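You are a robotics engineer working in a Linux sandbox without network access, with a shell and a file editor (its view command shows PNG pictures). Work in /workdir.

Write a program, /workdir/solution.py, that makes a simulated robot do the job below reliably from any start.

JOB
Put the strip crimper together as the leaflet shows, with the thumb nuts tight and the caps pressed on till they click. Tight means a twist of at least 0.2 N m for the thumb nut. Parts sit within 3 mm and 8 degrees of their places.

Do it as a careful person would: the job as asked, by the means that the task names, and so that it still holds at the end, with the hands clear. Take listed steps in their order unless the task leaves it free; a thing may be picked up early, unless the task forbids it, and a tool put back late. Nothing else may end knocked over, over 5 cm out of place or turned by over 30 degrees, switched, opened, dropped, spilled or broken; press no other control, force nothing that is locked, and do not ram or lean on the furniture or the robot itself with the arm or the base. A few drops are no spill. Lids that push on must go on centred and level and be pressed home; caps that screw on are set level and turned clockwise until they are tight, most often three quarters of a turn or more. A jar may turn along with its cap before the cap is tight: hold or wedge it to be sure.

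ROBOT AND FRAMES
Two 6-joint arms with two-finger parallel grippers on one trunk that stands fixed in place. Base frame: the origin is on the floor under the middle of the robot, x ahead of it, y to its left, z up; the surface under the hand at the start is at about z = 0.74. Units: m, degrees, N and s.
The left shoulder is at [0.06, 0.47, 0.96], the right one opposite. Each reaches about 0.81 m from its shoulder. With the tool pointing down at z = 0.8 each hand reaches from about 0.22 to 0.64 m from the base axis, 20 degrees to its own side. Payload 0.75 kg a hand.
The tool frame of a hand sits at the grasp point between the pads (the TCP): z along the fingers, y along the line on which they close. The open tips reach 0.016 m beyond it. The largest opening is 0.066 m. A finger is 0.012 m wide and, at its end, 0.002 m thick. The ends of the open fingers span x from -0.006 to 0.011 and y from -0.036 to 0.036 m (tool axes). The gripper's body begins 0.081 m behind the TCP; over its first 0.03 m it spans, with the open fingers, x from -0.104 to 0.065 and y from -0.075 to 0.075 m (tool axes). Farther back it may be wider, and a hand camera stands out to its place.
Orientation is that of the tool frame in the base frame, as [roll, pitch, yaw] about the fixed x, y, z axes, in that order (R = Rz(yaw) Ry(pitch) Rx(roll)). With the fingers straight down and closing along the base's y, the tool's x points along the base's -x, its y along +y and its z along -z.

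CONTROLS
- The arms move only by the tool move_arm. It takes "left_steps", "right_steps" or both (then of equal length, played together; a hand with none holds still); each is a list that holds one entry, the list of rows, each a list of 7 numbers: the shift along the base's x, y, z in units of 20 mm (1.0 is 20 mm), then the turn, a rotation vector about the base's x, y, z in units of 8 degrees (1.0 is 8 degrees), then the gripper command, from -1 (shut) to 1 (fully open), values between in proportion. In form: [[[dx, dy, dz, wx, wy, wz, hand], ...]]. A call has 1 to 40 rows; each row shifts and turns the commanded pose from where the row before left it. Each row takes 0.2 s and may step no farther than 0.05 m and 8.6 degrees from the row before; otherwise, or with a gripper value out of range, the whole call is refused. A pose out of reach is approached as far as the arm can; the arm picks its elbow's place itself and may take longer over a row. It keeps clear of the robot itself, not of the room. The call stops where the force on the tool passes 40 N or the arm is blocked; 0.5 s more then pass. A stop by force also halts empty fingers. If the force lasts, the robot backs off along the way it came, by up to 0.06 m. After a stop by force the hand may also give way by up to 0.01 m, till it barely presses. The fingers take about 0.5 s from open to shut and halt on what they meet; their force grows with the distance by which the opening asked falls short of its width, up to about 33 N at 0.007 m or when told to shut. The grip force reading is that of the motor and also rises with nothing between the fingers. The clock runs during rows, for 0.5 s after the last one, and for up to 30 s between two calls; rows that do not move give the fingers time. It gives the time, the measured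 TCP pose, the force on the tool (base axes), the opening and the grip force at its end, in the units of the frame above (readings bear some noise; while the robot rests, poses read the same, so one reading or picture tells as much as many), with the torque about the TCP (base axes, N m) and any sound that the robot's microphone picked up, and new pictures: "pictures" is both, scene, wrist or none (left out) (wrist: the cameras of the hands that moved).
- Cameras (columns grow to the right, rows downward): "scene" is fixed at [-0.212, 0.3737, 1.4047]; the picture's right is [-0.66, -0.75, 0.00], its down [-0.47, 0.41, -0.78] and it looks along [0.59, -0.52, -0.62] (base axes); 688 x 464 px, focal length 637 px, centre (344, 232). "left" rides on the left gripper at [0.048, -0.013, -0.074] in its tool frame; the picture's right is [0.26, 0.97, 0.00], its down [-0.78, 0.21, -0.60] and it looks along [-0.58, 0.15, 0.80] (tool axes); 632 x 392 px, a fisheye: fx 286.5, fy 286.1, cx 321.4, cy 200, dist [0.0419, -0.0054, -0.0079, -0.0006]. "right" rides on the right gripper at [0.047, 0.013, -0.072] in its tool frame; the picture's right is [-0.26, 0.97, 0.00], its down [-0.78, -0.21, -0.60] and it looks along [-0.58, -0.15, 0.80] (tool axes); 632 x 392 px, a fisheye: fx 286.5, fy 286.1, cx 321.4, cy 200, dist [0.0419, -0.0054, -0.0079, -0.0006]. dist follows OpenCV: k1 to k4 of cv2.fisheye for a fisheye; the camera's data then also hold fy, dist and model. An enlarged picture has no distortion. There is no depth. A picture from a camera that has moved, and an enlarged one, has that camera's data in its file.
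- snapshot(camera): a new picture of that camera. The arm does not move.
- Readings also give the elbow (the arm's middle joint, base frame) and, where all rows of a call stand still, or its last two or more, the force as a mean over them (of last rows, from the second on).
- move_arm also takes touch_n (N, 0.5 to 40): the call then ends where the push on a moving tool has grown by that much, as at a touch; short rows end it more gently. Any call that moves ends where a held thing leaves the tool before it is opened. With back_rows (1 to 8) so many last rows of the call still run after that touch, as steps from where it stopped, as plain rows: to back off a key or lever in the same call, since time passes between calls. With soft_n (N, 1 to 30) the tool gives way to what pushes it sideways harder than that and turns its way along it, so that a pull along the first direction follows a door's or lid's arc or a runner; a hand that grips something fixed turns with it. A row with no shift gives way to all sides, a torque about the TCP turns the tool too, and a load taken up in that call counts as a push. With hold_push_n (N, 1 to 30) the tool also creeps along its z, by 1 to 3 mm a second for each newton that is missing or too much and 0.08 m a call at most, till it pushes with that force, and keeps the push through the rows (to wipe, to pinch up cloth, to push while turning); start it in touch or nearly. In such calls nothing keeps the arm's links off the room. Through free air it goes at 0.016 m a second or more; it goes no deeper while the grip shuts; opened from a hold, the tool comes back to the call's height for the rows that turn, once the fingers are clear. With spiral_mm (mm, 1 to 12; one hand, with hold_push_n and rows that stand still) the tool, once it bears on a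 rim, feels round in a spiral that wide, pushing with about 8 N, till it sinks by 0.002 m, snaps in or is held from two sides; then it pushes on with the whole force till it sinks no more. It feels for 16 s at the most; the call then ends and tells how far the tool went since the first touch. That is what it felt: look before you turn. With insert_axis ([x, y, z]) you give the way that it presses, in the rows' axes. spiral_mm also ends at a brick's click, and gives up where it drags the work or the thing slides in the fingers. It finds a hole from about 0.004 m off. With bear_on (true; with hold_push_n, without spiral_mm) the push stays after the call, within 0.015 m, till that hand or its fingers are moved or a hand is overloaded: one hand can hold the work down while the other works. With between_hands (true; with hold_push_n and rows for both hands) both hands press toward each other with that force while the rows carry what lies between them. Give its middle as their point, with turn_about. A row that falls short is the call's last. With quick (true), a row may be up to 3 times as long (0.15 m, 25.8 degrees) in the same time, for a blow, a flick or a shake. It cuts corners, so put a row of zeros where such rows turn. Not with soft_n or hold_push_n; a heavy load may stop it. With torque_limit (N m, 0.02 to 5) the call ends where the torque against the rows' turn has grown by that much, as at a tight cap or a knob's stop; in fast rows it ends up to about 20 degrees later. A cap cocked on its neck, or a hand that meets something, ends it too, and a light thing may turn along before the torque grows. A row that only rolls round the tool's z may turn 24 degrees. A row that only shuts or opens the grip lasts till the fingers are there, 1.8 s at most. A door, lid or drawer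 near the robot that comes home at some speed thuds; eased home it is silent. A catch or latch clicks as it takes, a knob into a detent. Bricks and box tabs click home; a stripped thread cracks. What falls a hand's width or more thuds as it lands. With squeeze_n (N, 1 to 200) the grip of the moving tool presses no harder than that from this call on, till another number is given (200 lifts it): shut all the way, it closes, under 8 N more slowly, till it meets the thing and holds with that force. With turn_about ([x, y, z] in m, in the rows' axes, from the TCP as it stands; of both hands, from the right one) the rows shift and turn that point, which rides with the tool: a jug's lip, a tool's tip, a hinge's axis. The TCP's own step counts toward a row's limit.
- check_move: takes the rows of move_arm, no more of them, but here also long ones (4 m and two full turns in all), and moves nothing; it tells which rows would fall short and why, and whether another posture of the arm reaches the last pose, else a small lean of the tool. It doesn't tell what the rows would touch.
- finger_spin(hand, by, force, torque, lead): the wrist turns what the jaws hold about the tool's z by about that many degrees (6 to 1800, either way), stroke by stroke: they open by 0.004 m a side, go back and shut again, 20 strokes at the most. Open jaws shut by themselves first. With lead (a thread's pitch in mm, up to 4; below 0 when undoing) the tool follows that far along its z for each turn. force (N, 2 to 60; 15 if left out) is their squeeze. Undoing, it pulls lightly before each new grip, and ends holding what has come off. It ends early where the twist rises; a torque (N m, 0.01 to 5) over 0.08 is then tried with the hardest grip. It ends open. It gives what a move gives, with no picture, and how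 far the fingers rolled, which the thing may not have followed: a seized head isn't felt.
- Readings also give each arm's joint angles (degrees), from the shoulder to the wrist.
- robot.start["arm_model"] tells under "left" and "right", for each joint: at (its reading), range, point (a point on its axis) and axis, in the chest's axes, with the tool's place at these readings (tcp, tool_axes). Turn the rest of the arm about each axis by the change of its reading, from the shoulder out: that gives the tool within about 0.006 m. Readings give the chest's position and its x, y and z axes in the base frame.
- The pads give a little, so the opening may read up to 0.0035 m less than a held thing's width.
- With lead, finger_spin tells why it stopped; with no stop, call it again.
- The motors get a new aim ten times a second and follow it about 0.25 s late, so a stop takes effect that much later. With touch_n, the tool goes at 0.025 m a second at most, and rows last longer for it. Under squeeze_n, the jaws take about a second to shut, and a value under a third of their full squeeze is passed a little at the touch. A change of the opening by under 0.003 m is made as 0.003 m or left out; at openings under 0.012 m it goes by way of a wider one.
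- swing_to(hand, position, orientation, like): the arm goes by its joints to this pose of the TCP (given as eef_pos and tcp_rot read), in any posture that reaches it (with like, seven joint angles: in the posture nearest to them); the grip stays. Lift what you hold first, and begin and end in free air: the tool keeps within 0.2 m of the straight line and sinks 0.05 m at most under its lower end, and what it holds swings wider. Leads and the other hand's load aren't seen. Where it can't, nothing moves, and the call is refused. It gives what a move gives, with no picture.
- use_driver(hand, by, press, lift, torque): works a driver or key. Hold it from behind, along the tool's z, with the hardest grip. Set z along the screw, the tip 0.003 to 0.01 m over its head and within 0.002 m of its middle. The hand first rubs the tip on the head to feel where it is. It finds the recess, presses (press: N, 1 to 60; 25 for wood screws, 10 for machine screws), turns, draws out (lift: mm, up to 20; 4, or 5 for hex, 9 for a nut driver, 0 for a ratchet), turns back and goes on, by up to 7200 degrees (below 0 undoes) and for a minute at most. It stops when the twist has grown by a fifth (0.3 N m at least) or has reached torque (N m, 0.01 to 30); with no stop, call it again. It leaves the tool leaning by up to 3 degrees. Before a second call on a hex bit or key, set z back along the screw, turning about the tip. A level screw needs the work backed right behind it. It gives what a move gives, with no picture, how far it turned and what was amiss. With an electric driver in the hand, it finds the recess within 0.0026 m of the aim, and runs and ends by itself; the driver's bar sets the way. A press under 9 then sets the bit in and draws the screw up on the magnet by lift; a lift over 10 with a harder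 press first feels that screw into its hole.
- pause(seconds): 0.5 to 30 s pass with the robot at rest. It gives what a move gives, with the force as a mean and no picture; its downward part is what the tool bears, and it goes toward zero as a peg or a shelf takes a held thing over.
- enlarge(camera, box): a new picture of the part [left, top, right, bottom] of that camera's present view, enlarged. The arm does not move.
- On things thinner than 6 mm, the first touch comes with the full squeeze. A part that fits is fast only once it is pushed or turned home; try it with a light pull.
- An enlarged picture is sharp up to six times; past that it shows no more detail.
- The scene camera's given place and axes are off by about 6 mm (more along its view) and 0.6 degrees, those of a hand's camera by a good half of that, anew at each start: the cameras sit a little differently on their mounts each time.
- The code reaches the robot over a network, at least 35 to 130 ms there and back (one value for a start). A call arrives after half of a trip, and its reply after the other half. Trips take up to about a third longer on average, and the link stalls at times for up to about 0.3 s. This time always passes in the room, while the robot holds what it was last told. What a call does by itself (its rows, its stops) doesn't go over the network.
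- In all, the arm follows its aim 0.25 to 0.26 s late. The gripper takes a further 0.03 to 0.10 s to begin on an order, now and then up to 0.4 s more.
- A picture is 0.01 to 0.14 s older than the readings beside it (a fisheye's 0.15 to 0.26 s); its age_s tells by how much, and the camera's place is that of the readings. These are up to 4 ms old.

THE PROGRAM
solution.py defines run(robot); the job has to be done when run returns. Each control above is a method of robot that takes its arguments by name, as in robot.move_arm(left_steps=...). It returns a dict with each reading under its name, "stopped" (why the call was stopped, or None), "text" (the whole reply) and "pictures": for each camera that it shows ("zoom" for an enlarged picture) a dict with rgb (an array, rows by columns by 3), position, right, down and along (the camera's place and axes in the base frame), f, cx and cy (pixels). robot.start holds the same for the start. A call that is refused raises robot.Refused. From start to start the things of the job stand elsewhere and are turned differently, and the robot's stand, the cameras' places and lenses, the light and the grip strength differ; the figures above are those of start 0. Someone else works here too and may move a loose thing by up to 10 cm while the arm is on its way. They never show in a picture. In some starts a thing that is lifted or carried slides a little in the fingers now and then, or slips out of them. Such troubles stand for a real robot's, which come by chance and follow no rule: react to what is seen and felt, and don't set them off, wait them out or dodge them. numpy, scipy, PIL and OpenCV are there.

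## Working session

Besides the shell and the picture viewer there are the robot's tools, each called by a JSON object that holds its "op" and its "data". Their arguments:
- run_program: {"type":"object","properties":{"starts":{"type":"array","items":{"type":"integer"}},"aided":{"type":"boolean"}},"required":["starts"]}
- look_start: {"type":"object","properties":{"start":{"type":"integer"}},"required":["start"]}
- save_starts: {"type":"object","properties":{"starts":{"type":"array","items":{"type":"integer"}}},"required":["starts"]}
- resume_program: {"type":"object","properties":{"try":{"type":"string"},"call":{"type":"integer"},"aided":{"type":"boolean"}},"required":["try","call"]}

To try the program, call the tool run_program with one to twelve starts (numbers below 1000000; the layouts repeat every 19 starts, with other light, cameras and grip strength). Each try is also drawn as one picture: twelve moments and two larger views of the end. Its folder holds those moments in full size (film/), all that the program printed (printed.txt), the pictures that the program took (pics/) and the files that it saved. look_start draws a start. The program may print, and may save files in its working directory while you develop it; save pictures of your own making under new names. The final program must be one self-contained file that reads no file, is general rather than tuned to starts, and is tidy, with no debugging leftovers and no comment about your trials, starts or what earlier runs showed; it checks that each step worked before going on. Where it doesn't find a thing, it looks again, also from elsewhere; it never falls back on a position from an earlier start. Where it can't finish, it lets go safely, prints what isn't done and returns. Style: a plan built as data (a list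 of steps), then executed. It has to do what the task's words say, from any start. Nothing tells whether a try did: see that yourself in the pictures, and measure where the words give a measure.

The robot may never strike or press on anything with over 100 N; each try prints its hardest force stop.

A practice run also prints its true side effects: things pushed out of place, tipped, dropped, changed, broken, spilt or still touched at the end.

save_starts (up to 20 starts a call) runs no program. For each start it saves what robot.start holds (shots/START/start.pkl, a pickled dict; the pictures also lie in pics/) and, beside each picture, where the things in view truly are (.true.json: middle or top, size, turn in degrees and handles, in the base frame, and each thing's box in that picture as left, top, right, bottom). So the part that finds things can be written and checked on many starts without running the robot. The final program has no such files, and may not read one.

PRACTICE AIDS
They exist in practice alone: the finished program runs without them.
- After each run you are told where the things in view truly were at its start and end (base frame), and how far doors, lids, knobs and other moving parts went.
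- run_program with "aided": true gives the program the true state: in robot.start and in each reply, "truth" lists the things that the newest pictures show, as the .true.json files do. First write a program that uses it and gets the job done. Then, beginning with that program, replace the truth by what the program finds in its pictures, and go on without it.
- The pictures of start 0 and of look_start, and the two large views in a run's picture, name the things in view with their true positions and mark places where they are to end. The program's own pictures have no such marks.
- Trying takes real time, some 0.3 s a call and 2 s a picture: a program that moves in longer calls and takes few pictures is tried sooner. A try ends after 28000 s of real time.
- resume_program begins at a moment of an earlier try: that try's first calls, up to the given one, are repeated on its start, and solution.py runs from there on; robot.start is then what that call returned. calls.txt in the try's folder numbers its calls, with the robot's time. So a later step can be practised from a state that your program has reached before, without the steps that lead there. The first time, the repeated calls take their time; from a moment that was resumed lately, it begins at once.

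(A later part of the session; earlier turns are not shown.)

```bash
cd /workdir && cat src/7_job.py
```

```text
# ------------------------------------------------------------------------------------------------- the plan

# A step sets a part on a post.  `gates` are the heights above the base at which its foot meets something that it
# has to slide over, `seat` is where its foot ends, and `finish` names what makes it fast.
Step = namedtuple('Step', 'kind post gates seat finish', defaults=('slide_home',))
PLAN = [
    Step(SLEEVE, STUD_A, (.053,), 0),
    Step(SLEEVE, STUD_C, (.053,), 0),
    Step(BUSH, STUD_B, (.053,), 0),
    Step(COLLAR, STUD_B, (.034,), 0),
    Step(COLLAR, SHAFT, (.073,), 0),
    Step(PLAIN, STUD_B, (.034,), .009),
    Step(DRIVING, SHAFT, (.073, .033), .009),
    Step(GUIDE, PIN_A, (.039,), 0),
    Step(GUIDE, PIN_B, (.039,), 0),
    Step(GREEN_CAP, PIN_A, (.039,), .0305, 'press'),
    Step(GREEN_CAP, PIN_B, (.039,), .0305, 'press'),
    Step(BRIDGE, STUD_B._replace(name='studs', x=0), (.056, .053, .044), .034),
    Step(NUT, STUD_B, (.053,), .041, 'screw'),
    Step(NUT, STUD_A, (.053,), .041, 'screw'),
    Step(NUT, STUD_C, (.053,), .041, 'screw'),
    Step(KNOB, SHAFT, (.061, .056), .044),
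    Step(RED_CAP, SHAFT, (.073,), .0645, 'press'),
]

# How each kind is taken: the fingertips' height above its foot, its width between them, and the headings of the
# hand in its frame, as (first, step).
Hold = namedtuple('Hold', 'height width headings', defaults=((0, 5 * DEG),))
HOLDS = {
    SLEEVE: Hold(.013, .016), BUSH: Hold(.013, .012), GUIDE: Hold(.012, .022), COLLAR: Hold(.0012, .026),
    GREEN_CAP: Hold(.0035, .016), RED_CAP: Hold(.003, .022), NUT: Hold(.002, .026),
    PLAIN: Hold(.008, .046, (0, 20 * DEG)), DRIVING: Hold(.008, .046, (0, 20 * DEG)),
    KNOB: Hold(.007, .05, (30 * DEG, 60 * DEG)), BRIDGE: Hold(-.005, .04, (0, 180 * DEG)),
}
ROOM = .011         # by so much the fingers open wider than a part
TABLE = .74
ON_TABLE = [(kind, TABLE + SURFACES) for kind in LOOKS] + [(BRIDGE, TABLE + RESTS)]
LEDGES = 0, .033, .041  # where a part may land on the base: on its top, on a roller or on the bridge plate
CLEAR = TABLE + .115    # what passes at this height clears everything on the table
REACH = .563        # so far from its shoulder a hand gets with ease at the table from straight above
LEANS = np.arange(-35, 46, 5) * DEG     # so far a hand can lean before its body or its camera meets the table
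TOUCH = 9           # an upward force on a hand, in N, that its joints' friction does not feign as it sinks
THREAD = .046       # a nut slides down to this height by itself
STROKE = 158 * DEG  # the wrist rolls so far either way
# The reading of the twist, in N m, that shows a nut to be tight at the first try, at the second and so on.  It has to
# lie above 0.2 by the wrist's friction and by its noise, which counts for less the more often it is read.
TIGHT = .33, .31, .29, .27, .25, .23


def hand_points(width):
    """Points on the outside of a hand that is open round something, and on its fingers as they hold that."""
    opening = min(width + ROOM, WIDEST)
    faces = (HALF_WIDTH, INNER_FACE, width), (HALF_WIDTH, INNER_FACE, opening), (OUTER_HALF_WIDTH, OUTER_FACE, opening)
    points = [(x * (half[0] + half[1] * d), y * (apart / 2 + face[0] + face[1] * d), -d) for half, face, apart in faces
              for d in (0, .004, .008, .013, .02, .03, .04, .05, .06) for x in np.linspace(-1, 1, 5) for y in (-1, 1)]
    points += [(x, y * (opening / 2 + out), -.05) for x in np.linspace(-.024, .024, 7) for y in (-1, 1)
               for out in np.linspace(.008, .05, 7)]
    points += product((.032, .058), (-.024, 0, .024), (-.075,))
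    points += product(np.linspace(-.107, .062, 9), np.linspace(-.075, .075, 11), (-.097, -.127))
    return np.array(points)


def headroom(hand, kind, surface):
    """How far a hand round a part stays above a level surface, less a margin that grows from its fingertips back."""
    points = hand_points(HOLDS[kind].width)
    return (apply(hand, points)[:, 2] + .12 * points[:, 2]).min() - surface


def grasp(kind, yaw, lean=0.):
    """The pose of a hand that holds a part, in the part's frame."""
    height = max(HOLDS[kind].height, .002 + .006 * np.sin(lean)) if lean else HOLDS[kind].height
    return pose(downward(yaw, lean), EZ * height - radial(yaw) * TIPS[0, 3] * (kind is NUT))


def grasps(part, lean=0.):
    """The poses in the room at which a hand may hold a part."""
    first, step = HOLDS[part.kind].headings
    level = upright(part.T[:3, 3], heading(part.T))
    return [level @ grasp(part.kind, first + yaw, lean) for yaw in np.arange(0, 2 * np.pi - 1e-3, step)]


def rim_grasps(part):
    """The poses at which a hand may hold a tumbled part across its rim, from above or from aslant."""
    _, bottom, top = part.kind.solids[0]
    middle, floor = part.T @ shift(EZ * (bottom + top) / 2), part.kind.span(part.T)[0]
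    hands = [middle @ pose(downward(yaw * DEG, lean * DEG))
             for yaw in range(0, 360, 10) for lean in range(-180, 180, 5)]
    hands = [hand @ shift(EZ * depth) for hand in hands for depth in (.003, 0, -.002)
             if hand[2, 2] < -.68 and abs(hand[2, 1]) < .45]
    return [hand for hand in hands if headroom(hand, part.kind, floor) > MM]


def awry(kind, T):
    """What it costs to let a part go at a pose: least if it settles upright, more if on its rim or on its head."""
    tilt = tilt_of(T) / DEG
    tilt = tilt if kind is NUT else min(tilt, 180 - tilt)
    return np.interp(tilt, (0, 30, 45, 75, 90, 105, 120, 150, 180), (0, 3, 30, 9, 5, 9, 30, 13, 10))


def above(part, hand, gap):
    """The pose straight above that of a hand at which its fingertips clear a part's top by a gap."""
    top = part.kind.span(part.T)[1] if part.tumbled else part.T[2, 3] + part.kind.height
    return shift(EZ * (top + gap - hand[2, 3])) @ hand


def lean_for(reach):
    """How far a hand has to lean to get at a place so far from its shoulder."""
    return np.arcsin(min((reach - REACH) / .18 + .05, .7)) if reach > REACH else 0.


def extent(kind):
    """The radius of a ball round a part's middle that shows it with some margin."""
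    return .11 if kind is BRIDGE else 1.5 * max(kind.radius, kind.height / 2) + .005


def posts_of(kind, T):
    """Upright cylinders (x, y, radius, bottom, top) that stand in for a part."""
    if kind is BRIDGE:
        return [(*apply(T, EX * x)[:2], .021, T[2, 3], T[2, 3] + kind.height) for x in np.linspace(-.076, .076, 11)]
    if tilt_of(T) > 20 * DEG:
        return [(*apply(T, EZ * kind.height / 2)[:2], kind.radius, *kind.span(T))]
    return [(*T[:2, 3], np.max(r), T[2, 3] + z0, T[2, 3] + z1 + kind.dome) for r, z0, z1 in kind.solids]


class Job:
    def __init__(self, robot):
        self.robot = robot
        self.right, self.left = self.arms = Arm(robot, 'right'), Arm(robot, 'left')
        self.base = None        # its pose
        self.trays = []         # their poses
        self.loose = []         # the parts that lie about
        self.fitted = []        # the parts on the base, with their poses in its frame
        self.held = None        # the part in a hand, with its pose in that hand
        self.fast = False       # whether the present step's part has clicked or is tight
        self.blocked = []       # poses of a hand at which something was in its way
        self.missed = {}        # where a part of each kind was last missed
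        self.busy = self.right  # the arm that is over the table; the other one is parked

    # ---- getting to know the arms and the table

    def park(self, arm):
        arm.rise(CLEAR)
        arm.travel(pose(downward(0), [.3, arm.shoulder[1] * .9, TABLE + .21]))

    def use(self, arm):
        if arm is not self.busy:
            self.park(self.busy)
            self.busy = arm
        return arm

    def go_over(self, arm, hand):
        """Takes a hand, and what it holds, over everything else to a pose or to where it is above that."""
        clear = CLEAR + (max(self.held.T[2, 3], 0) if self.held else 0)
        self.use(arm).rise(clear)
        arm.travel(arm.over(hand, clear))

    def survey(self, x, y, yaw=0.):
        arm = self.right if y < -.03 else self.left
        arm.grip = WIDEST
        self.go_over(arm, arm.view(np.array([x, y, TABLE]), .35, yaw))
        return arm.look()

    def prepare(self):
        mounts = []
        for arm in self.arms:
            arm.anchor()
            arm.grip = .04
            self.park(arm)
            for lean in 0, -20 * DEG, 20 * DEG:
                arm.glide(pose(downward(0, lean), arm.hand()[:3, 3]))
                look = arm.look(arm.hand()[:3, 3], .045)
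                mount = fit_mount(look)
                if mount.match > .8:
                    break
            else:
                raise Trouble(f'the {arm.side} camera does not show its fingers')
            mounts.append(mount)
            arm.mount = inv(mount.T)
            arm.gains = white_balance(look)
        self.busy = self.left
        looks = [self.survey(x, y) for x, y in zip(cycle((.37, .46)), np.arange(.37, -.74, -.1))]
        share, slab = max((blue_slab(look, TABLE) for look in looks), key=lambda slab: slab[0])
        if share < .3:
            raise Trouble('the base is not to be seen')
        middle, sightings = slab[:3, 3], []
        for arm, distance, yaw, lean in [(self.right, .35, 0, -20), (self.right, .28, -70, -10),
                                         (self.right, .26, 0, 10), (self.right, .24, 70, 0), (self.right, .22, 20, -10),
                                         (self.left, .42, 0, 10), (self.left, .44, -25, 20)]:
            try:
                self.go_over(arm, arm.view(middle, distance, arm.bearing(middle) + yaw * DEG, lean * DEG))
            except Trouble:
                continue
            look = arm.look()
            if any(seen.arm is arm for seen, _ in sightings):
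                fit = fit_edges(look.picture, inv(arm.camera()) @ self.base, base_model, arm.covers(arm.opening),
                                [DEG] * 3 + [.006] * 3, .01)
            else:
                fit = fit_base_afresh(look, TABLE)
            log('base', arm.side, round(fit.match, 2), level=2)  #D
            if fit.match > .62:
                sightings.append((look, fit))
                self.base = calibrate(self.arms, mounts, sightings, TABLE)
                middle = self.base[:3, 3]
        if not all(any(look.arm is arm for look, _ in sightings) for arm in self.arms):
            raise Trouble('the base could not be measured')
        log('calibrated', len(sightings), self.base[:3, 3].round(4), round(heading(self.base) / DEG, 1), *[(a.offsets / DEG).round(1) for a in self.arms])  #D
        self.loose = distinct([part for look in looks for part in self.loose_in(look)])
        self.trays = find_trays(looks, TABLE)
        log('trays', *[(T[:2, 3].round(3), round(heading(T) / DEG, 1)) for T in self.trays], 'gains', *[a.gains.round(2) for a in self.arms])  #D
        log('stock', len(self.loose), *[f'{p.kind.name[:8]} {p.T[0, 3]:.2f},{p.T[1, 3]:.2f} {p.match:.2f};' for p in self.loose])  #D

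    def over_base(self, point):
        return (abs(apply(inv(self.base), point)[:2]) < BASE_HALF).all()

    def between_posts(self, point, room):
        posts = apply(self.base, [[post.x, post.y, 0] for post in POSTS])
        return self.over_base(point) and norm((posts - point)[:, :2]).min() > room

    def loose_in(self, look):
        """The loose parts that a look shows; one of a kind that has gone missing may also lie on the base."""
        expected = [part for kind in LOOKS for part in self.stock(kind)]
        sought = [(kind, foot) for kind, foot in ON_TABLE if self.wanted(kind)] or ON_TABLE
        seen = [part for part in spot(look, sought, expected) if not self.over_base(part.middle)]
        for kind in (kind for kind in self.missed if kind is not BRIDGE and self.wanted(kind)):
            seen += [part for part in spot(look, [(kind, self.base[2, 3] + ledge) for ledge in LEDGES])
                     if self.between_posts(part.middle, kind.radius)]
            for fallen in self.tumbled_in(look, kind, seen) if kind in TILTS else ():
                seen = [fallen] + [part for part in seen if norm((part.middle - fallen.middle)[:2]) > kind.radius]
        return seen

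    def tumbled_in(self, look, kind, seen):
        """The parts of a kind that are not upright; what may be one is enlarged, from where the look was taken."""
        points = [point for point in glints(look, kind, TABLE + SURFACES) if not self.over_base(point)]
        points += [point for point in glints(look, kind, self.base[2, 3]) if self.between_posts(point, .018)]
        feet = [part.T[:3, 3] for part in seen if part.kind is kind]
        points = feet + [point for point in points if all(norm(foot - point) > .015 for foot in feet)]
        leaflet = max(T[0, 3] for T in [self.base] + self.trays) + .17
        parts = [lie_of(look.arm.look(point + EZ * .01, .028), kind, point) for point in points if point[0] < leaflet]
        return [part for part in parts if part.tumbled and part.match > .75]

    def note(self, look):
        """Puts right what is known of the loose parts; gives those that the look shows."""
        self.trays = [refit_tray(look, tray) for tray in self.trays]
        seen, known = self.loose_in(look), []
        camera, covered = inv(look.arm.camera(look.q)), look.arm.covers(look.opening)
        for part in self.loose:
            X = apply(camera @ part.T, circle(part.kind.radius, part.kind.height, 8)[:, 0])
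            if (look.picture.shows(look.picture.pixel(X), 10) & ~covered(X)).all():
                part.match *= .6
            if part.match > .25 and not any(new.kind is part.kind and norm(new.middle - part.middle) < .012
                                            for new in seen):
                known.append(part)
        self.loose = distinct(seen + known)
        return [part for part in seen if part in self.loose]

    # ---- keeping clear

    def obstacles(self, but=None):
        """Upright cylinders (x, y, radius, bottom, top) for what stands on the table."""
        top = self.base[2, 3]
        found = [(*apply(self.base, [post.x, post.y, 0])[:2], post.radius, top, top + post.height) for post in POSTS]
        found += [(*apply(self.base, [x, y, 0])[:2], .014, TABLE, top)
                  for x in np.linspace(-.088, .088, 10) for y in np.linspace(-.048, .048, 6)]
        for part in self.fitted:
            found += posts_of(part.kind, self.base @ part.T)
        for part in (part for kind in LOOKS for part in self.stock(kind) if part is not but):
            found += posts_of(part.kind, part.T)
        return np.array(found)

    @contextmanager
    def trying(self, hand):
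        """Remembers the pose of a hand if something goes wrong there, so that another is tried next."""
        try:
            yield
        except (Trouble, self.robot.Refused):
            self.blocked.append(hand)
            raise

    def crowding(self, hand, width, obstacles):
< truncated lines 280-606 >
...  for _ in range(3):
            far = max(apply(self.base, [[post.x, post.y, 0] for post in POSTS]), key=arm.reach)
            log('far', round(arm.reach(far), 3))  #D
            if arm.reach(far) < REACH + .009:
                return
            way = -radial(arm.bearing(far)) * (arm.reach(far) - REACH - .002)
            shaft, obstacles = apply(self.base, [SHAFT.x, SHAFT.y, height]), self.obstacles()
            hands = [pose(downward(yaw, lean_for(arm.reach(shaft))), shaft) for yaw in np.arange(0, 360, 10) * DEG]
            hand = self.easiest(arm, hands, lambda hand: self.crowding(hand, 2 * SHAFT.radius, obstacles)
                                + 5 * abs(hand[:3, 0] @ unit(way)))
            if hand is None:
                break
            arm.grip = WIDEST
            self.go_over(arm, hand)
            self.measure_base()
            hand[:3, 3] = apply(self.base, [SHAFT.x, SHAFT.y, height])
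            arm.grip = 2 * SHAFT.radius + ROOM
            arm.place(shift(EZ * (SHAFT.height + .004 - height)) @ hand, (0, 0, 0), 1.2 * MM)
            arm.glide(hand, .006, free=False)
            arm.rest(4, grip=0)
            if abs(arm.opening - 2 * SHAFT.radius) < .004:
                arm.haul(way)
            self.base = shift((arm.hand() - hand)[:3, 3] * [1, 1, 0]) @ self.base
            arm.rest()
            arm.rest(3, grip=2 * SHAFT.radius + ROOM)
            arm.rise(CLEAR)
            arm.grip = WIDEST
            self.find_base()
        raise Trouble('the base stays out of reach')

    def turns_for(self, step):
        """The headings, in the base's frame, at which a part may be set on."""
        if step.kind is BRIDGE:
            return [0.]
        mate = {DRIVING: PLAIN, KNOB: DRIVING}.get(step.kind)
        if mate is None:
            return np.arange(0, 360, 10) * DEG
        phase = next(heading(part.T) for part in self.fitted if part.kind is mate)
        return phase + np.arange(0, 360, 60) * DEG if mate is DRIVING else -phase + np.arange(10, 360, 20) * DEG

    def hand_at(self, step, height, yaw):
        """The pose of the hand at which its part is on the step's post, with its foot at a height."""
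        return self.base @ upright([step.post.x, step.post.y, height], yaw) @ inv(self.held.T)

    def foot(self, step):
        """Where the foot of the held part is, from the foot of its post."""
        return (inv(self.base) @ self.right.hand() @ self.held.T)[:3, 3] - [step.post.x, step.post.y, 0]

    def bring_over(self, step):
        """Takes the held part to just above its post; gives its heading in the base's frame."""
        arm, obstacles = self.right, self.obstacles()

        def cost(hand):
            camera = apply(inv(self.base) @ hand, arm.mount[:3, 3])
            return self.crowding(hand, HOLDS[step.kind].width, obstacles) + norm(camera[:2] / BASE_HALF) ** 2

        hand = self.easiest(arm, [self.hand_at(step, step.seat, yaw) for yaw in self.turns_for(step)], cost)
        if hand is None:
            raise Trouble(f'the {step.post.name} is out of reach')
        yaw = heading(inv(self.base) @ hand @ self.held.T)
        self.go_over(arm, hand)
        self.measure_held()
        self.measure_base()
        arm.glide(self.hand_at(step, (SHAFT if step.kind is BRIDGE else step.post).height + .005, yaw))
        return yaw

    def pass_gate(self, step, gate, yaw):
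        """Gets the held part's foot over the end of a post: aims, dips, and tries again if it stands on top.

        A part with teeth or flats is rocked about its axis, and turned a little at later tries.
        Gives the heading that worked.
        """
        arm, keyed = self.right, step.kind in (DRIVING, KNOB)

        def on_top():
            return self.foot(step)[2] > gate - 3 * MM and norm(self.foot(step)[:2]) < 1.8 * MM

        for yaw in yaw + np.radians([0, 0, 0, 4, -4, 0, 9, -9, 18, -18, 30]) * keyed:
            self.measure_held()
            self.measure_base()
            focus = self.held.T[:3, 3]
            arm.place(self.hand_at(step, gate + 1.5 * MM, yaw), focus, .5 * MM)
            before = self.foot(step)  #D
            arm.nudge(self.hand_at(step, gate - 2.5 * MM, yaw), focus, rows=2, free=False)
            dipped = self.foot(step)  #D
            for force in 2.5, 5:
                if on_top():
                    arm.push(self.hand_at(step, min(self.foot(step)[2], gate), yaw), force, 2)
            pushed = self.foot(step)  #D
            for angle in arm.q[5] + np.radians([3, -3, 0]):
                if keyed and on_top():
                    arm.roll(angle, 2 * DEG)
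            log('gate', gate, 'from', ((before - EZ * gate) / MM).round(1), 'dip', ((dipped - EZ * gate) / MM).round(1), 'push', ((pushed - EZ * gate) / MM).round(1), 'to', ((self.foot(step) - EZ * gate) / MM).round(1), arm.force)  #D
            if self.foot(step)[2] < gate - 2.8 * MM:
                return yaw
            arm.glide(self.hand_at(step, gate + .004, yaw))
        raise Trouble(f'the {step.kind.name} does not go on the {step.post.name}')

    def slide_home(self, step, yaw):
        self.right.glide(self.hand_at(step, step.seat - MM, yaw), .005, free=False)
        for force in 3, 6:
            if self.foot(step)[2] > step.seat + 1.5 * MM:
                self.right.push(self.hand_at(step, self.foot(step)[2], yaw), force)
        log('seat', ((self.foot(step) - EZ * step.seat) / MM).round(2), self.right.force)  #D
        if self.foot(step)[2] > step.seat + .0025:
            self.measure_held()
            if self.foot(step)[2] > step.seat + .0025:
                raise Trouble(f'the {step.kind.name} sticks on the {step.post.name}')
        self.let_go()

    def press(self, step, yaw):
        """Presses a cap on, harder and harder, till it clicks."""
        arm = self.right
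        for force in 5, 8, 11, 14, 18, 22, 26:
            arm.push(self.hand_at(step, max(self.foot(step)[2], step.seat), yaw), force)
            log('press', force, (self.foot(step) / MM).round(2), arm.force, arm.heard)  #D
            if self.is_fast(step):
                return self.let_go()
        raise Trouble(f'the {step.kind.name} does not click')

    def screw(self, step, yaw):
        """Sets a nut on its thread and runs it down stroke by stroke, then tightens it."""
        arm, stiff, twists = self.right, False, []
        if self.foot(step)[2] > THREAD - MM:
            arm.glide(self.hand_at(step, THREAD, yaw), .005, free=False)
            arm.push(self.hand_at(step, self.foot(step)[2], yaw), 3)
            self.measure_held()
        for _ in range(20):
            nut = arm.hand() @ self.held.T
            if stiff:
                twists.append(self.tighten())
                self.fast = max(twists) > min(TIGHT[:len(twists)])
                stiff = twists[-1] > .12
            else:
                stiff = self.stroke(slowly=self.foot(step)[2] < step.seat + .002)
            log('stroke', stiff, (self.foot(step) / MM).round(1), arm.force, np.round(twists, 2), arm.heard)  #D
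            strayed = stiff or norm((arm.hand() @ self.held.T - nut)[:2, 3]) > 2.5 * MM
            self.let_go(ROOM if strayed or self.fast else .008)
            if self.fast:
                return
            if strayed:     # fingers that slip on the nut creep off its middle, and would catch on it going back
                arm.glide(shift(EZ * .012) @ self.round_nut(nut))
            arm.roll(-STROKE)
            self.grip_nut(upright(nut[:3, 3], heading(nut)), firmly=stiff)
        raise Trouble(f'the {step.kind.name} does not get tight')

    def stroke(self, slowly):
        """Turns the nut clockwise as far as the wrist goes; tells whether it has begun to bear."""
        arm = self.right
        for angle in np.arange(STROKE, arm.q[5], -16 * DEG)[::-1] if slowly else [STROKE]:
            before = arm.hand()[:2, 3]
            try:
                arm.roll(angle, (9 if slowly else 23) * DEG, torque_limit=.15)
            except Trouble:
                if 'torque' not in (arm.reply['stopped'] or ''):
                    raise
                arm.anchor()
                return True
            log('roll', round((arm.q[5] - angle) / DEG, 1), arm.twist, round(norm(arm.hand()[:2, 3] - before) / MM, 1), level=2)  #D
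            if arm.twist > .2 or slowly and norm(arm.hand()[:2, 3] - before) > 1.7 * MM:
                return True
        return False

    def round_nut(self, T):
        """The pose at which the right hand, turned as it is, has a nut on the axis of its wrist."""
        return shift(T[:3, 3] + EZ * .004) @ grasp(NUT, heading(self.right.hand()) + np.pi)

    def grip_nut(self, T, firmly):
        """Takes a nut on its stud anew; nearer to the middle of the fingertips than the wrist's axis it slips less."""
        fit = fit_part(self.right.look(apply(T, EZ * NUT.height / 2), extent(NUT)), NUT, T,
                       [2 * DEG, 2 * DEG, 5 * DEG, .002, .002, .002], .002, scatter(T, (EX, EY), .002), turned=True)
        if fit.match < .6:
            raise Trouble(f'the {NUT.name} is not where it was')
        self.shut_on(Part(NUT, fit.T), self.round_nut(fit.T) @ shift(-EX * TIPS[0, 3] / 2 * firmly))

    def tighten(self):
        """Turns the nut degree by degree till it is tight or the fingers have slipped; gives the twist that it took."""
        arm, start, twists = self.right, self.right.q[5], [0, 0]
        for angle in np.arange(2, 28, 1.4) * DEG:
            arm.roll(start + angle)
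            twists.append(arm.twist)
            if np.mean(twists[-3:]) > max(TIGHT):
                break
        log('twists', twists[2:])  #D
        return np.convolve(twists, [1 / 3] * 3).max()

    # ---- checking a step, and going on after trouble

    def is_fast(self, step):
        clicked = 'snap' in self.right.heard or 'click' in self.right.heard
        return {'slide_home': True, 'press': clicked, 'screw': self.fast}[step.finish]

    def on_post(self, step, yaw):
        """The step's part as it is seen on its post, at whatever height, or None."""
        kind = step.kind
        T = self.base @ upright([step.post.x, step.post.y, step.seat], yaw)
        for lifts in [0], np.arange(.002, step.gates[0] - step.seat + .004, .004):
            look = self.right.look(apply(T, EZ * (kind.height + lifts[-1]) / 2), extent(kind) + lifts[-1] / 2)
            first, *others = (shift(EZ * lift) @ T for lift in lifts)
            fit = fit_part(look, kind, first, [DEG, DEG, 5 * DEG, .001, .001, .002], .002,
                           others + scatter(first, (EX, EY), .0015), turned=True)
            log('check', round(fit.match, 2), (untwist(inv(T) @ fit.T) / ([DEG] * 3 + [MM] * 3)).round(1))  #D
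            if fit.match > .6 and norm((fit.T - T)[:2, 3]) < .004:
                return Part(kind, fit.T)
        return None

    def accept(self, step, part):
        """Takes note of a part if it is fast and in its place."""
        T = inv(self.base) @ part.T
        if self.is_fast(step) and T[2, 3] < step.seat + .0025 and T[2, 2] > np.cos(5 * DEG):
            self.fitted.append(Part(step.kind, T))
            return True
        return False

    def finish(self, step, yaw):
        getattr(self, step.finish)(step, yaw)
        self.right.rise(self.base[2, 3] + SHAFT.height + .012)
        self.right.rest(2, grip=WIDEST)
        part = self.on_post(step, yaw)
        if not (part and self.accept(step, part)):
            raise Trouble(f'the {step.kind.name} is not in its place')

    def attempt(self, step):
        if self.held is None:
            self.draw_near()
            self.fetch(step.kind)
        yaw = self.bring_over(step)
        checkpoint(self, 'hover')  #D
        with self.trying(self.hand_at(step, step.seat, yaw)):
            for gate in step.gates:
                yaw = self.pass_gate(step, gate, yaw)
            self.finish(step, yaw)

    def free_hand(self, step):
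        """Gets the hand clear and empty after some trouble; what is on its post stays there."""
        arm = self.busy
        arm.anchor()
        if self.held and not self.holds():
            self.miss(self.held.kind, np.r_[arm.hand()[:2, 3], TABLE + SURFACES])
            self.held = None
        if self.held and arm is self.right:
            foot = self.foot(step)
            if norm(foot[:2]) < .005 and foot[2] < step.gates[0] - .003:
                self.let_go()
        arm.rise(CLEAR)
        arm.anchor()
        arm.grip = 0 if self.held else WIDEST
        if arm is self.right:
            self.find_base()
        if self.held:
            self.set_down(self.free_spot(replace(self.held, T=arm.hand() @ self.held.T)))

    def go_on(self, step):
        """Goes on with a step that went wrong, from wherever its part has got to."""
        arm, point = self.right, apply(self.base, [step.post.x, step.post.y, step.seat])
        if self.busy is arm:
            arm.grip = WIDEST
            self.go_over(arm, arm.view(point, .2, lean=-12 * DEG))
            self.measure_base()
            part = self.on_post(step, 0)
            if part and self.accept(step, part):
                return None
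            if part:
                hand = self.choose_grasp(part)
                with self.trying(hand):
                    self.take(part, hand)
                if step.finish != 'slide_home' and self.foot(step)[2] < step.gates[0] - .003:
                    return self.finish(step, heading(inv(self.base) @ part.T))
        return self.attempt(step)

    def carry_out(self, step):
        self.fast, self.right.heard, failed = False, '', None
        for _ in range(8):
            try:
                if failed is None:
                    return self.attempt(step)
                self.free_hand(step)
                return self.go_on(step)
            except (Trouble, self.robot.Refused) as trouble:
                log('TROUBLE', trouble)  #D
                failed = trouble
        raise Trouble(failed)

    def leave(self, step):
        """Sets down what is still held and takes the hands clear."""
        for _ in range(4):
            try:
                if self.held:
                    self.free_hand(step)
            except (Trouble, self.robot.Refused) as trouble:
                print(f'While setting a part down: {trouble}.')
        try:
            self.busy.anchor()
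            self.park(self.busy)
        except (Trouble, self.robot.Refused) as trouble:
            print(f'The hand could not be taken clear: {trouble}.')


def run(robot):
    job, steps = Job(robot), list(PLAN)
    try:
        job.prepare()
        while steps:
            checkpoint(job, len(PLAN) - len(steps))  #D
            job.carry_out(steps[0])
            steps.pop(0)
        print('The strip crimper is assembled.')
    except (Trouble, robot.Refused) as trouble:
        print(f'Stopped: {trouble}. Not done: {", ".join(step.kind.name for step in steps)}.')
    job.leave(steps[0] if steps else None)
```

```bash
cd /workdir && sed -n 276,610p src/7_job.py
```

```text
            self.blocked.append(hand)
            raise

    def crowding(self, hand, width, obstacles):
        """How near a hand that comes down to this pose gets to things, to the leaflet behind them or to the robot."""
        X = apply(hand, hand_points(width))
        near = obstacles[norm(obstacles[:, :2] - hand[:2, 3]) < .2]
        beside, below = norm(X[:, None, :2] - near[:, :2]) - near[:, 2], near[:, 4] - X[:, 2:]
        gaps, sunk = np.maximum(beside, MM - below).min(0), np.where(beside < MM, below, 0).max(0).clip(0)
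        rims = np.array([np.maximum(abs(beyond_rim(tray, X)) - TRAY_WALL / 2, 2 * (X[:, 2] - tray[2, 3])).min()
                         for tray in self.trays])
        behind = (X[:, 0] - .4 * (X[:, 2] - TABLE)).max() - obstacles[:, 0].max() - .03
        before = .23 + .03 * abs(hand[0, 1]) - apply(hand, -EZ * .1)[0]
        tried = sum(norm((hand - other)[:3, 3]) < .015 and abs(hand[:3, 1] @ other[:3, 1]) > .96
                    for other in self.blocked)
        return (3 * np.sum(np.clip(1 - gaps / .008, 0, 3) ** 2) + 12 * np.sum(np.clip(1 - rims / .006, 0, 2) ** 2)
                + sunk.sum() / .002 + max(behind, 0) / .01 + max(before, 0) / .001 + 4 * tried)

    def easiest(self, arm, hands, cost):
        """Of some poses of a hand, the one within reach that costs least."""
        best, least = None, np.inf
        for rank, hand in sorted(((cost(hand), hand) for hand in hands), key=lambda pair: pair[0]):
            q = arm.solve(hand) if rank < least else None
            rank = np.inf if q is None else rank + .3 * q[5] ** 2 + .3 * abs(q[5] - arm.q[5])
            if rank < least and arm.solve(arm.over(hand, CLEAR)) is not None:
                best, least = hand, rank
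        return best

    # ---- finding a part

    def arm_for(self, part):
        right, left = (arm.reach(part.middle) for arm in self.arms)
        return self.right if right < max(left, .62) else self.left

    def wanted(self, kind):
        return sum(step.kind is kind for step in PLAN) - sum(part.kind is kind for part in self.fitted)

    def stock(self, kind):
        """The surest sightings of a kind, as many as are still to be fitted."""
        parts = sorted((part for part in self.loose if part.kind is kind), key=lambda part: -part.match)
        return parts[:self.wanted(kind)]

    def choose(self, kind):
        """The loose part of a kind that lies in the way on the base, or else is nearest to the right hand."""
        def cost(part):
            return self.right.reach(part.middle) + .3 * (part.match < .6) - self.over_base(part.middle)
        return min((part for part in self.stock(kind) if part.match > .5), default=None, key=cost)

    def miss(self, kind, point):
        """Takes note that a part should be somewhere about a point, whichever way up."""
        self.missed[kind] = point
        self.loose.append(Part(kind, upright(point), .55))

    def search(self, kind):
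        """Goes over the table again, seeing it from other sides, till a part of a kind shows."""
        for x, yaw in (.42, 0), (.32, -50), (.5, 40):
            for y in sorted(np.arange(.45, -.8, -.13), key=lambda y: abs(y - self.missed.get(kind, EX)[1])):
                try:
                    self.note(self.survey(x, y, yaw * DEG * np.sign(y + .03)))
                except Trouble:
                    continue
                if self.choose(kind):
                    return self.choose(kind)
        raise Trouble(f'no {kind.name} is to be seen')

    def find(self, kind):
        """A part of a kind, with a fresh look at it by the hand that is to take it."""
        for _ in range(6):
            part = self.choose(kind) or self.search(kind)
            arm = self.arm_for(part)
            arm.grip = WIDEST
            for distance, lean in (.28 if kind is BRIDGE else .2, -12 * DEG), (.3, 5 * DEG):
                self.go_over(arm, arm.view(part.middle, distance, lean=lean))
                look = arm.look()
                for seen in self.note(look):
                    if seen.kind is kind and norm(seen.middle - part.middle) < .025:
                        return seen
                log('gone', kind.name, part.middle.round(3))  #D
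            part.match, self.missed[kind] = min(part.match, .5), part.middle
        raise Trouble(f'no {kind.name} stays in sight')

    # ---- taking a part

    def choose_grasp(self, part, lean=0.):
        """The best way to hold a part; next to a rim that may be a little higher or to one side.

        A tumbled part is held so that a lean of the hand can bring it upright, or at least nearer to that.
        """
        arm, kind, obstacles = self.busy, part.kind, self.obstacles(but=part)
        if self.over_base(part.middle):
            obstacles = obstacles[obstacles[:, 4] > self.base[2, 3]]
        hands = usual = grasps(part, lean)

        def cost(hand):
            middle = apply(inv(hand), part.middle)
            if part.tumbled:
                odd = min(awry(kind, pose(downward(0, lean)) @ inv(hand) @ part.T) for lean in LEANS)
                odd += middle[2] / .003 + 5 * abs(hand[2, 1])
            else:
                odd = norm(middle - apply(inv(usual[0]), part.middle)) / .0015
            return self.crowding(hand, HOLDS[kind].width, obstacles) + odd

        if part.tumbled:
            hands = rim_grasps(part)
        elif kind is BRIDGE:
            up = max(part.T[2, 3] + 1.2 * MM - usual[0][2, 3], 0) * (part.T[2, 3] < TABLE + (TRAY_FLOOR + RESTS) / 2)
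            hands = [shift(EZ * up) @ hand for hand in usual]
            seat = self.base @ shift([0, SHAFT.y, .06]) @ inv(part.T)
            hands = [hand for hand in hands if arm.solve(seat @ hand) is not None] or hands
        elif any(abs(beyond_rim(tray, part.middle)) < kind.radius + .012 for tray in self.trays):
            ups = np.arange(0, min(kind.height - kind.dome - HOLDS[kind].height - .0015, .008), .0035)
            sides = (0,) if kind is NUT else (-.0025, 0, .0025)
            hands = [shift(EZ * up) @ hand @ shift(EX * x) for hand in usual for up in ups for x in sides]
        hand = self.easiest(arm, hands, cost)
        if hand is None:
            raise Trouble(f'no way to take the {kind.name}')
        log('grasp', kind.name, arm.side, 'yaw', round(wrap(heading(hand) + np.pi) / DEG), 'lean', round(np.arcsin(-hand[2, 0]) / DEG), 'tumbled' * int(part.tumbled), 'cost', round(cost(hand), 1))  #D
        return hand

    def take(self, part, hand):
        """Brings a hand down round a part, with a last look at it from close above, and grips it."""
        arm, kind = self.busy, part.kind
        arm.grip = min(HOLDS[kind].width + ROOM, WIDEST)
        self.go_over(arm, above(part, hand, .016))
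        arm.glide(above(part, hand, .016), .02)
        spread = [(4 if part.tumbled else .4) * DEG] * 2 + [3 * DEG, .002, .002, .002]
        fit = fit_part(arm.look(part.middle, extent(kind)), kind, part.T, spread, .003,
                       scatter(part.T, (EX, EY), .003), turned=part.tumbled)
        log('close', round(fit.match, 2), ((fit.T - part.T)[:3, 3] / MM).round(1))  #D
        if fit.match < .55:
            raise Trouble(f'the {kind.name} is not where it was')
        middle, turned = part.middle, rotvec(fit.T[:3, :3] @ part.T[:3, :3].T)[2] * bool(kind.period or part.tumbled)
        part.T = fit.T
        hand = shift(part.middle - middle) @ turn(EZ * turned, middle) @ hand
        self.shut_on(part, hand)

    def shut_on(self, part, hand):
        """Puts the open fingers right round a part and shuts them; they may stay a little high if they touch down."""
        arm, least = self.busy, hand[2, 3]
        if arm.hand()[2, 3] > least + .005:
            arm.place(above(part, hand, .003), (0, 0, 0), 1.2 * MM)
            arm.glide(hand, .006, free=False)
        for attempt in range(10):
            error, touches = apply(inv(hand), arm.hand()[:3, 3]), arm.force[2] > TOUCH
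            log('down', (error / MM).round(1), level=2)  #D
            if (abs(error) < np.array([1.1, 1.3, .8]) * MM * (1 + .2 * attempt)).all():
                break
            if attempt == 9 or touches and arm.hand()[2, 3] > least + .003:
                raise Trouble(f'something is in the way of the fingers at the {part.kind.name}')
            if touches:
                hand = hand @ shift(EZ * min(error[2] - .5 * MM, 0))
            arm.nudge(hand, (0, 0, 0), free=not touches)
        arm.rest(4, grip=0)
        log('shut', (error / MM).round(1), 'opening', arm.opening, arm.reply[arm.side + '_grasp_force'])  #D
        self.held = Part(part.kind, inv(arm.hand()) @ part.T, tumbled=part.tumbled)
        self.held.T[1, 3] = 0
        if not self.holds():
            self.let_go()
            raise Trouble(f'the fingers missed the {part.kind.name}')

    def pick(self, part, lean=0.):
        hand = self.choose_grasp(part, lean)
        with self.trying(hand):
            self.take(part, hand)
        self.loose.remove(part)
        self.busy.glide(shift(EZ * .02) @ self.busy.hand(), .008)

    def holds(self):
        return self.held is not None and abs(self.busy.opening + 1.2 * MM - HOLDS[self.held.kind].width) < 1.3 * MM

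    def measure_held(self):
        """Finds how the part lies in the fingers; it may have slid or turned there."""
        arm, kind = self.busy, self.held.kind
        if not self.holds():
            raise Trouble(f'the {kind.name} has slipped out of the fingers')
        hand, spread = arm.hand(), [3 * DEG] * 3 + [.002] * 3
        T = hand @ self.held.T
        middle = apply(T, EZ * kind.height / 2)
        fit = fit_part(arm.look(middle, extent(kind)), kind, T, spread, .002, scatter(T, hand[:3, [0, 2]].T, .0025))
        if fit.match < .7:
            log('held?', round(fit.match, 2))  #D
            starts = [hand @ shift([x, 0, z]) @ turn(EY * tilt * DEG) @ self.held.T
                      for x in (-.003, 0, .003) for z in np.arange(-.003, .016, .003) for tilt in (-16, -8, 0, 8, 16)]
            again = fit_part(arm.look(middle, extent(kind) + .012), kind, T, spread, .0025, starts, turned=True)
            fit = again if again.match > fit.match + .05 else fit
        log('held', round(fit.match, 2), fit.count, 'moved', (untwist(inv(T) @ fit.T) / ([DEG] * 3 + [MM] * 3)).round(1), 'at', ((inv(arm.hand()) @ fit.T)[:3, 3] / MM).round(2), 'axis', ((inv(arm.hand()) @ fit.T)[:2, 2] / DEG).round(1))  #D
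        if fit.match < .5:
            raise Trouble(f'the {kind.name} does not lie in the fingers as it should')
        self.held.T = inv(hand) @ fit.T

    def let_go(self, room=ROOM):
        self.busy.rest()
        self.busy.rest(3, grip=HOLDS[self.held.kind].width + room)
        self.held = None

    # ---- bringing a part within the right hand's reach

    def free_spot(self, part):
        """A free place among the trays that the busy hand gets at, if may be within the right hand's easy reach.

        A tumbled part also needs room for the hand to lean both ways.
        """
        middles = np.array([T[:2, 3] for T in [self.base] + self.trays])
        low, high = np.maximum(middles.min(0) - [.17, .13], [.275, -1]), middles.max(0) + .1
        grid = plane(np.arange(low[0], high[0], .005), np.arange(low[1], high[1], .005), TABLE).reshape(-1, 3)
        obstacles = self.obstacles(but=part)
        room = [norm(grid[:, :2] - [x, y]) - r - .5 * (top - TABLE) for x, y, r, _, top in obstacles]
        room += [norm((grid - hand[:3, 3])[:, :2]) - .01 for hand in self.blocked]
        for tray in self.trays:
            room.append(abs(beyond_rim(tray, grid)) + .008)
            grid[beyond_rim(tray, grid) < 0, 2] += TRAY_FLOOR
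        room, reach = np.min(room, 0) - part.kind.radius, self.busy.reach(grid)
        cost = np.clip((.03 - room) / .008, 0, None) ** 2 + 2 * norm(grid - part.middle) + 1e3 * (reach > .66)
        cost += np.clip((reach - max(REACH - .015, self.busy.reach(part.middle))) / .04, 0, None) ** 2
        cost += (self.right.reach(grid) > REACH - .015) * (150 * self.right.reach(grid) - 75)
        log('spot', grid[cost.argmin()].round(3), round(cost.min(), 1))  #D
        left = cost + 100 * (room < .015)
        while part.tumbled and left.min() < 100:
            point = grid[left.argmin()]
            if all(self.may_lean(point, lean, HOLDS[part.kind].width, obstacles) for lean in LEANS[[-1, 0]]):
                log('roomy', point.round(3), round(left.min(), 1))  #D
                return point
            left[norm(grid - point) < .02] = np.inf
        return grid[cost.argmin()]

    def may_lean(self, point, lean, width, obstacles):
        """Whether the busy hand has reach and room to lean by an angle at a point, some way round."""
        hands = (pose(downward(yaw * DEG, lean), point + EZ * .005) for yaw in range(0, 360, 15))
        hands = [hand for hand in hands if self.crowding(hand, width, obstacles) < 1]
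        return self.easiest(self.busy, hands, lambda hand: 0) is not None

    def turn_up(self, point):
        """Sets a tumbled part down as nearly upright as the hand can lean, or else squarely on its rim or head."""
        arm, kind, T, obstacles = self.busy, self.held.kind, self.held.T, self.obstacles()
        hands = [pose(downward(yaw * DEG, lean)) for yaw in range(0, 360, 15) for lean in LEANS]
        hands = [kind.laid_at(hand @ T, point) @ hand for hand in hands]
        hand = self.easiest(arm, [hand for hand in hands if headroom(hand, kind, point[2]) > 0],
                            lambda hand: self.crowding(hand, HOLDS[kind].width, obstacles) + awry(kind, hand @ T))
        with self.trying(shift(point)):
            if hand is None:
                raise Trouble(f'no way to turn the {kind.name} up')
            log('turn up', round(tilt_of(hand @ T) / DEG), 'yaw', round(wrap(heading(hand) + np.pi) / DEG), 'lean', round(np.arcsin(-hand[2, 0]) / DEG), 'cost', round(self.crowding(hand, HOLDS[kind].width, obstacles), 1))  #D
            self.go_over(arm, hand)
            arm.place(shift(EZ * .012) @ hand, (0, 0, 0), 2 * MM)
            arm.glide(shift(-EZ * 1.5 * MM) @ hand, .003, free=False)
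            log('laid', ((arm.hand() - hand)[:3, 3] / MM).round(1), arm.force)  #D
        self.let_go()
        self.miss(kind, point)

    def set_down(self, point):
        if self.held.tumbled:
            return self.turn_up(point)
        arm, kind, obstacles = self.busy, self.held.kind, self.obstacles()
        point = point + EZ * max(-self.held.T[2, 3], 0)     # where the fingertips reach lower than the part
        hands = [upright(point, yaw) @ inv(self.held.T) for yaw in np.arange(0, 360, 10) * DEG]
        hand = self.easiest(arm, hands, lambda hand: self.crowding(hand, HOLDS[kind].width, obstacles))
        with self.trying(shift(point)):
            if hand is None:
                raise Trouble(f'no way to set the {kind.name} down')
            self.go_over(arm, hand)
            self.measure_held()
            hand = upright(point, heading(arm.hand() @ self.held.T)) @ inv(self.held.T)
            arm.glide(shift(EZ * .012) @ hand, .02)
            arm.glide(shift(-EZ * 2 * MM) @ hand, .003, free=False)
            T = arm.hand() @ self.held.T
            log('set down', ((T[:3, 3] - point) / MM).round(1), arm.force)  #D
            if T[2, 3] > point[2] + .005:
                raise Trouble(f'something is in the way of the {kind.name}')
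        self.loose.append(Part(kind, upright(T[:3, 3], heading(T))))
        self.let_go()

    def fetch(self, kind):
        """Gets a part of a kind into the right hand."""
        for _ in range(7):
            part, arm = self.find(kind), self.busy
            if arm is self.right and arm.reach(part.middle) < REACH and not part.tumbled:
                return self.pick(part)
            point = self.free_spot(part)
            self.pick(part, lean_for(max(arm.reach(part.middle), arm.reach(point))))
            self.set_down(point)
        raise Trouble(f'the {kind.name} stays out of reach')

    # ---- setting a part on the base

    def fit_base(self, look, base, spread, reach):
        """Fits the base near a pose, past the fingers and whatever else hides it."""
        camera, fingers = self.right.camera(), self.right.covers(look.opening)
        parts = [(part.kind, base @ part.T) for part in self.fitted]
        parts += [(self.held.kind, self.right.hand() @ self.held.T)] if self.held else []
        bodies = [(x, y, r + MM, z0 - MM, z1 + .5 * MM) for kind, T in parts for x, y, r, z0, z1 in posts_of(kind, T)]

        def covered(X):
            return fingers(X) | behind_cylinders(apply(camera, X), camera[:3, 3], bodies)
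        fit = fit_edges(look.picture, inv(camera) @ base, base_model, covered, spread, reach)
        log('base', round(fit.match, 2), fit.count, (untwist(inv(self.base) @ camera @ fit.T) / ([DEG] * 3 + [MM] * 3)).round(2), level=1 + (reach > .005 and fit.match < .65))  #D
        return fit._replace(T=camera @ fit.T)

    def measure_base(self):
        look = self.right.look(apply(self.right.camera(), [0, 0, .1]), 1)
        for slack in 1, 3:
            spread = [.15 * DEG, .15 * DEG, slack * DEG, slack * .003, slack * .003, .001]
            fit = self.fit_base(look, self.base, spread, slack * .004)
            if fit.match > .6:
                self.base = fit.T
                return
        raise Trouble('the base is not where it was')

    def find_base(self):
        """Finds the base from high up, also if it has been moved."""
        arm, middle = self.right, self.base[:3, 3]
        for yaw in 0, 50, -50:
            self.go_over(arm, arm.view(middle, .36, arm.bearing(middle) + yaw * DEG))
            look, starts = arm.look(), [self.base]
            share, slab = blue_slab(look, TABLE)
            if share > .15:
                middle = np.r_[slab[:2, 3], self.base[2, 3]]
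                slab = upright(middle, heading(self.base) + wrap(heading(slab) - heading(self.base), np.pi))
                starts += [slab] + scatter(slab, slab[:3, :2].T, .012)
            spread = [.15 * DEG, .15 * DEG, 6 * DEG, .02, .02, .002]
            fit = max((self.fit_base(look, start, spread, .008) for start in starts), key=lambda fit: fit.match)
            if fit.match > .65:
                self.base = fit.T
                return self.note(look)
        raise Trouble('the base is not to be seen')

    def draw_near(self):
        """Draws the base toward the robot by its shaft, if the right hand cannot get at all its posts from above."""
        arm = self.right
        height = max([.03] + [part.T[2, 3] + part.kind.height + .004 for part in self.fitted
                              if part.kind in (DRIVING, KNOB)])
        for _ in range(3):
            far = max(apply(self.base, [[post.x, post.y, 0] for post in POSTS]), key=arm.reach)
            log('far', round(arm.reach(far), 3))  #D
            if arm.reach(far) < REACH + .009:
                return
```

```bash
cd /workdir && cat exp_tumble.py; cat tl.sh; ./tl.sh 033_start11 | tail -30; ./tl.sh 033_start5 | tail -25
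```

```text
# dev only: lets nuts and collars fall aslant, to practise turning them up
_choose=Job.choose;OTHERS=[];_search=Job.search;FAILS=[0]
def choose(self,kind):
    parts=[p for p in self.stock(kind) if p.match>.5 and all(norm((p.middle-o)[:2])>.012 for o in OTHERS)]
    return min(parts,default=None,key=lambda p:self.right.reach(p.middle)+.3*(p.match<.6))
def search(self,kind):
    if FAILS[0]>=1: raise KeyError('lost')
    try: return _search(self,kind)
    except Trouble: FAILS[0]+=1;raise
Job.choose=choose;Job.search=search
def get(job,kind):
    step=next(s for s in PLAN if s.kind is kind)
    for k in range(6):
        try:
            if k: job.free_hand(step)
            job.fetch(kind);job.busy.rise(CLEAR);job.measure_held();return
        except (Trouble,job.robot.Refused) as t: log('TROUBLE',t)
    raise KeyError('gave up')

_send=Arm.send;LIMIT=[1e9]
def send(self,*a,**k):
    if dev.calls()>LIMIT[0]: raise KeyError('too long')
    return _send(self,*a,**k)
Arm.send=send;_awry=awry;TARGET=[None]
def awry(kind,T): return _awry(kind,T) if TARGET[0] is None else abs(tilt_of(T)/DEG-TARGET[0])/5
def drop(job,kind,point,rng):
    arm=job.busy;lean=rng.uniform(65,110)*DEG
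    for k in range(300):
        hand=pose(downward(rng.uniform(-np.pi,np.pi),lean),point+EZ*(.02+.09*np.sin(lean)-.1*min(np.cos(lean),0)-.07*max(np.cos(lean),0)))
        if arm.solve(hand) is not None and arm.solve(shift(EZ*.05)@hand) is not None and job.crowding(hand,.026,job.obstacles())<1 and abs(arm.solve(hand)[3])<100*DEG and apply(hand,-EZ*.2)[0]>.27: break
        lean=max(lean-.2*DEG,45*DEG)
    arm.rise(CLEAR+.06);arm.travel(arm.over(hand,CLEAR+.05));arm.glide(hand)
    log('DROP',kind.name,round(lean/DEG),hand[:3,3].round(3));job.let_go();arm.rest(5);arm.rise(CLEAR+.05)
    job.miss(kind,point);arm.travel(arm.view(point,.3))
def run(robot):
    job=Job(robot);job.prepare();checkpoint(job,0)
    rng=np.random.default_rng(int(abs(job.base[0,3])*1e7))
    for n,how in enumerate(ROUNDS):
        kind=COLLAR if how=='C' else NUT;LIMIT[0]=dev.calls()+170
        if job.held and how!='R': job.set_down(job.free_spot(Part(job.held.kind,job.busy.hand()@job.held.T)))
        if how!='R':
            OTHERS.clear();part=job.find(kind)
            OTHERS.extend(p.middle for p in job.stock(kind) if p.match>.6 and p is not part);job.loose=[p for p in job.loose if p.kind is not kind or p.match>.6]
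        if how=='L':
            job.pick(part,lean_for(job.busy.reach(part.middle)));drop(job,kind,np.r_[part.middle[:2],TABLE+SURFACES],rng)
        if how=='R':
            drop(job,kind,job.free_spot(Part(kind,shift(np.r_[rng.uniform(.3,.45),rng.uniform(-.45,.05),TABLE]))),rng)
        if how=='C':
            TARGET[0]=90;part.tumbled=True;point=job.free_spot(part);job.pick(part);log('DROP laid');job.set_down(point);TARGET[0]=None
        checkpoint(job,'dropped')
        get(job,kind);log('RECOVERED',kind.name);print('ok',n)
        if how!='R' and n+1<len(ROUNDS) and ROUNDS[n+1]!='R': job.missed.clear()
    job.leave(PLAN[0])
#!/bin/bash
sed -n '/DROP/,$p' runs/$1/log.txt | grep -E "DROP|grasp|close|shut|turn up|laid|TROUBLE|RECOV|heard|lies|gone" | python3 -c "
import sys,re
for l in sys.stdin:
    l=l.rstrip()
    if ' lies ' in l:
        v=re.findall(r'(\d+):([\d.]+)',l);b=max(v,key=lambda a:float(a[1])+.2*(int(a[0])>150))
        if float(b[1])<.7: continue
        l=l[:l.index(']')+1]+' '+':'.join(b)
    print(l[:${W:-125}])
"
88 150s  gone thumb nut [0.343 0.041 0.748]
92 167s  lies thumb nut [0.374 0.115 0.741] 0:1.00
93 167s  lies thumb nut [0.419 0.08  0.741] 0:1.00
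94 167s  lies thumb nut [0.466 0.074 0.741] 0:1.00
95 167s  gone thumb nut [0.343 0.041 0.748]
99 191s  lies thumb nut [0.466 0.074 0.742] 0:1.00
100 191s  lies thumb nut [0.419 0.08  0.742] 0:1.00
101 191s  lies thumb nut [0.376 0.115 0.742] 0:1.00
102 191s  grasp thumb nut left yaw -61 lean 0  cost 0.0
105 213s  close 1 [ 0.  -0.8 -0.4]
111 220s  shut [-1.1  0.1 -0.3] opening 0.0246 33.0
124 240s  lies thumb nut [ 0.307 -0.002  0.742] 0:1.00
124 240s  grasp thumb nut right yaw 60 lean 0  cost 0.0
128 250s  close 1 [-0.3 -0.3 -0.2]
131 254s  shut [-0.7  0.  -0.3] opening 0.0246 32.6
134 257s  RECOVERED thumb nut
137 268s  DROP thumb nut 100 [ 0.445 -0.357  0.866]
139 270s  heard thud 0.0366
145 280s  lies thumb nut [ 0.455 -0.369  0.74 ] 0:1.00
145 280s  grasp thumb nut right yaw 89 lean 0  cost 0.8
148 290s  close 1 [-0.1  0.3 -0.8]
152 295s  shut [-0.7 -1.3 -0.8] opening 0.0248 33.1
155 298s  RECOVERED thumb nut
165 311s  grasp bronze collar right yaw 160 lean -35 tumbled cost 1.9
    TARGET[0]=90;part.tumbled=True;point=job.free_spot(part);job.pick(part);log('DROP laid');job.set_down(point);TARGET[0]=No
```

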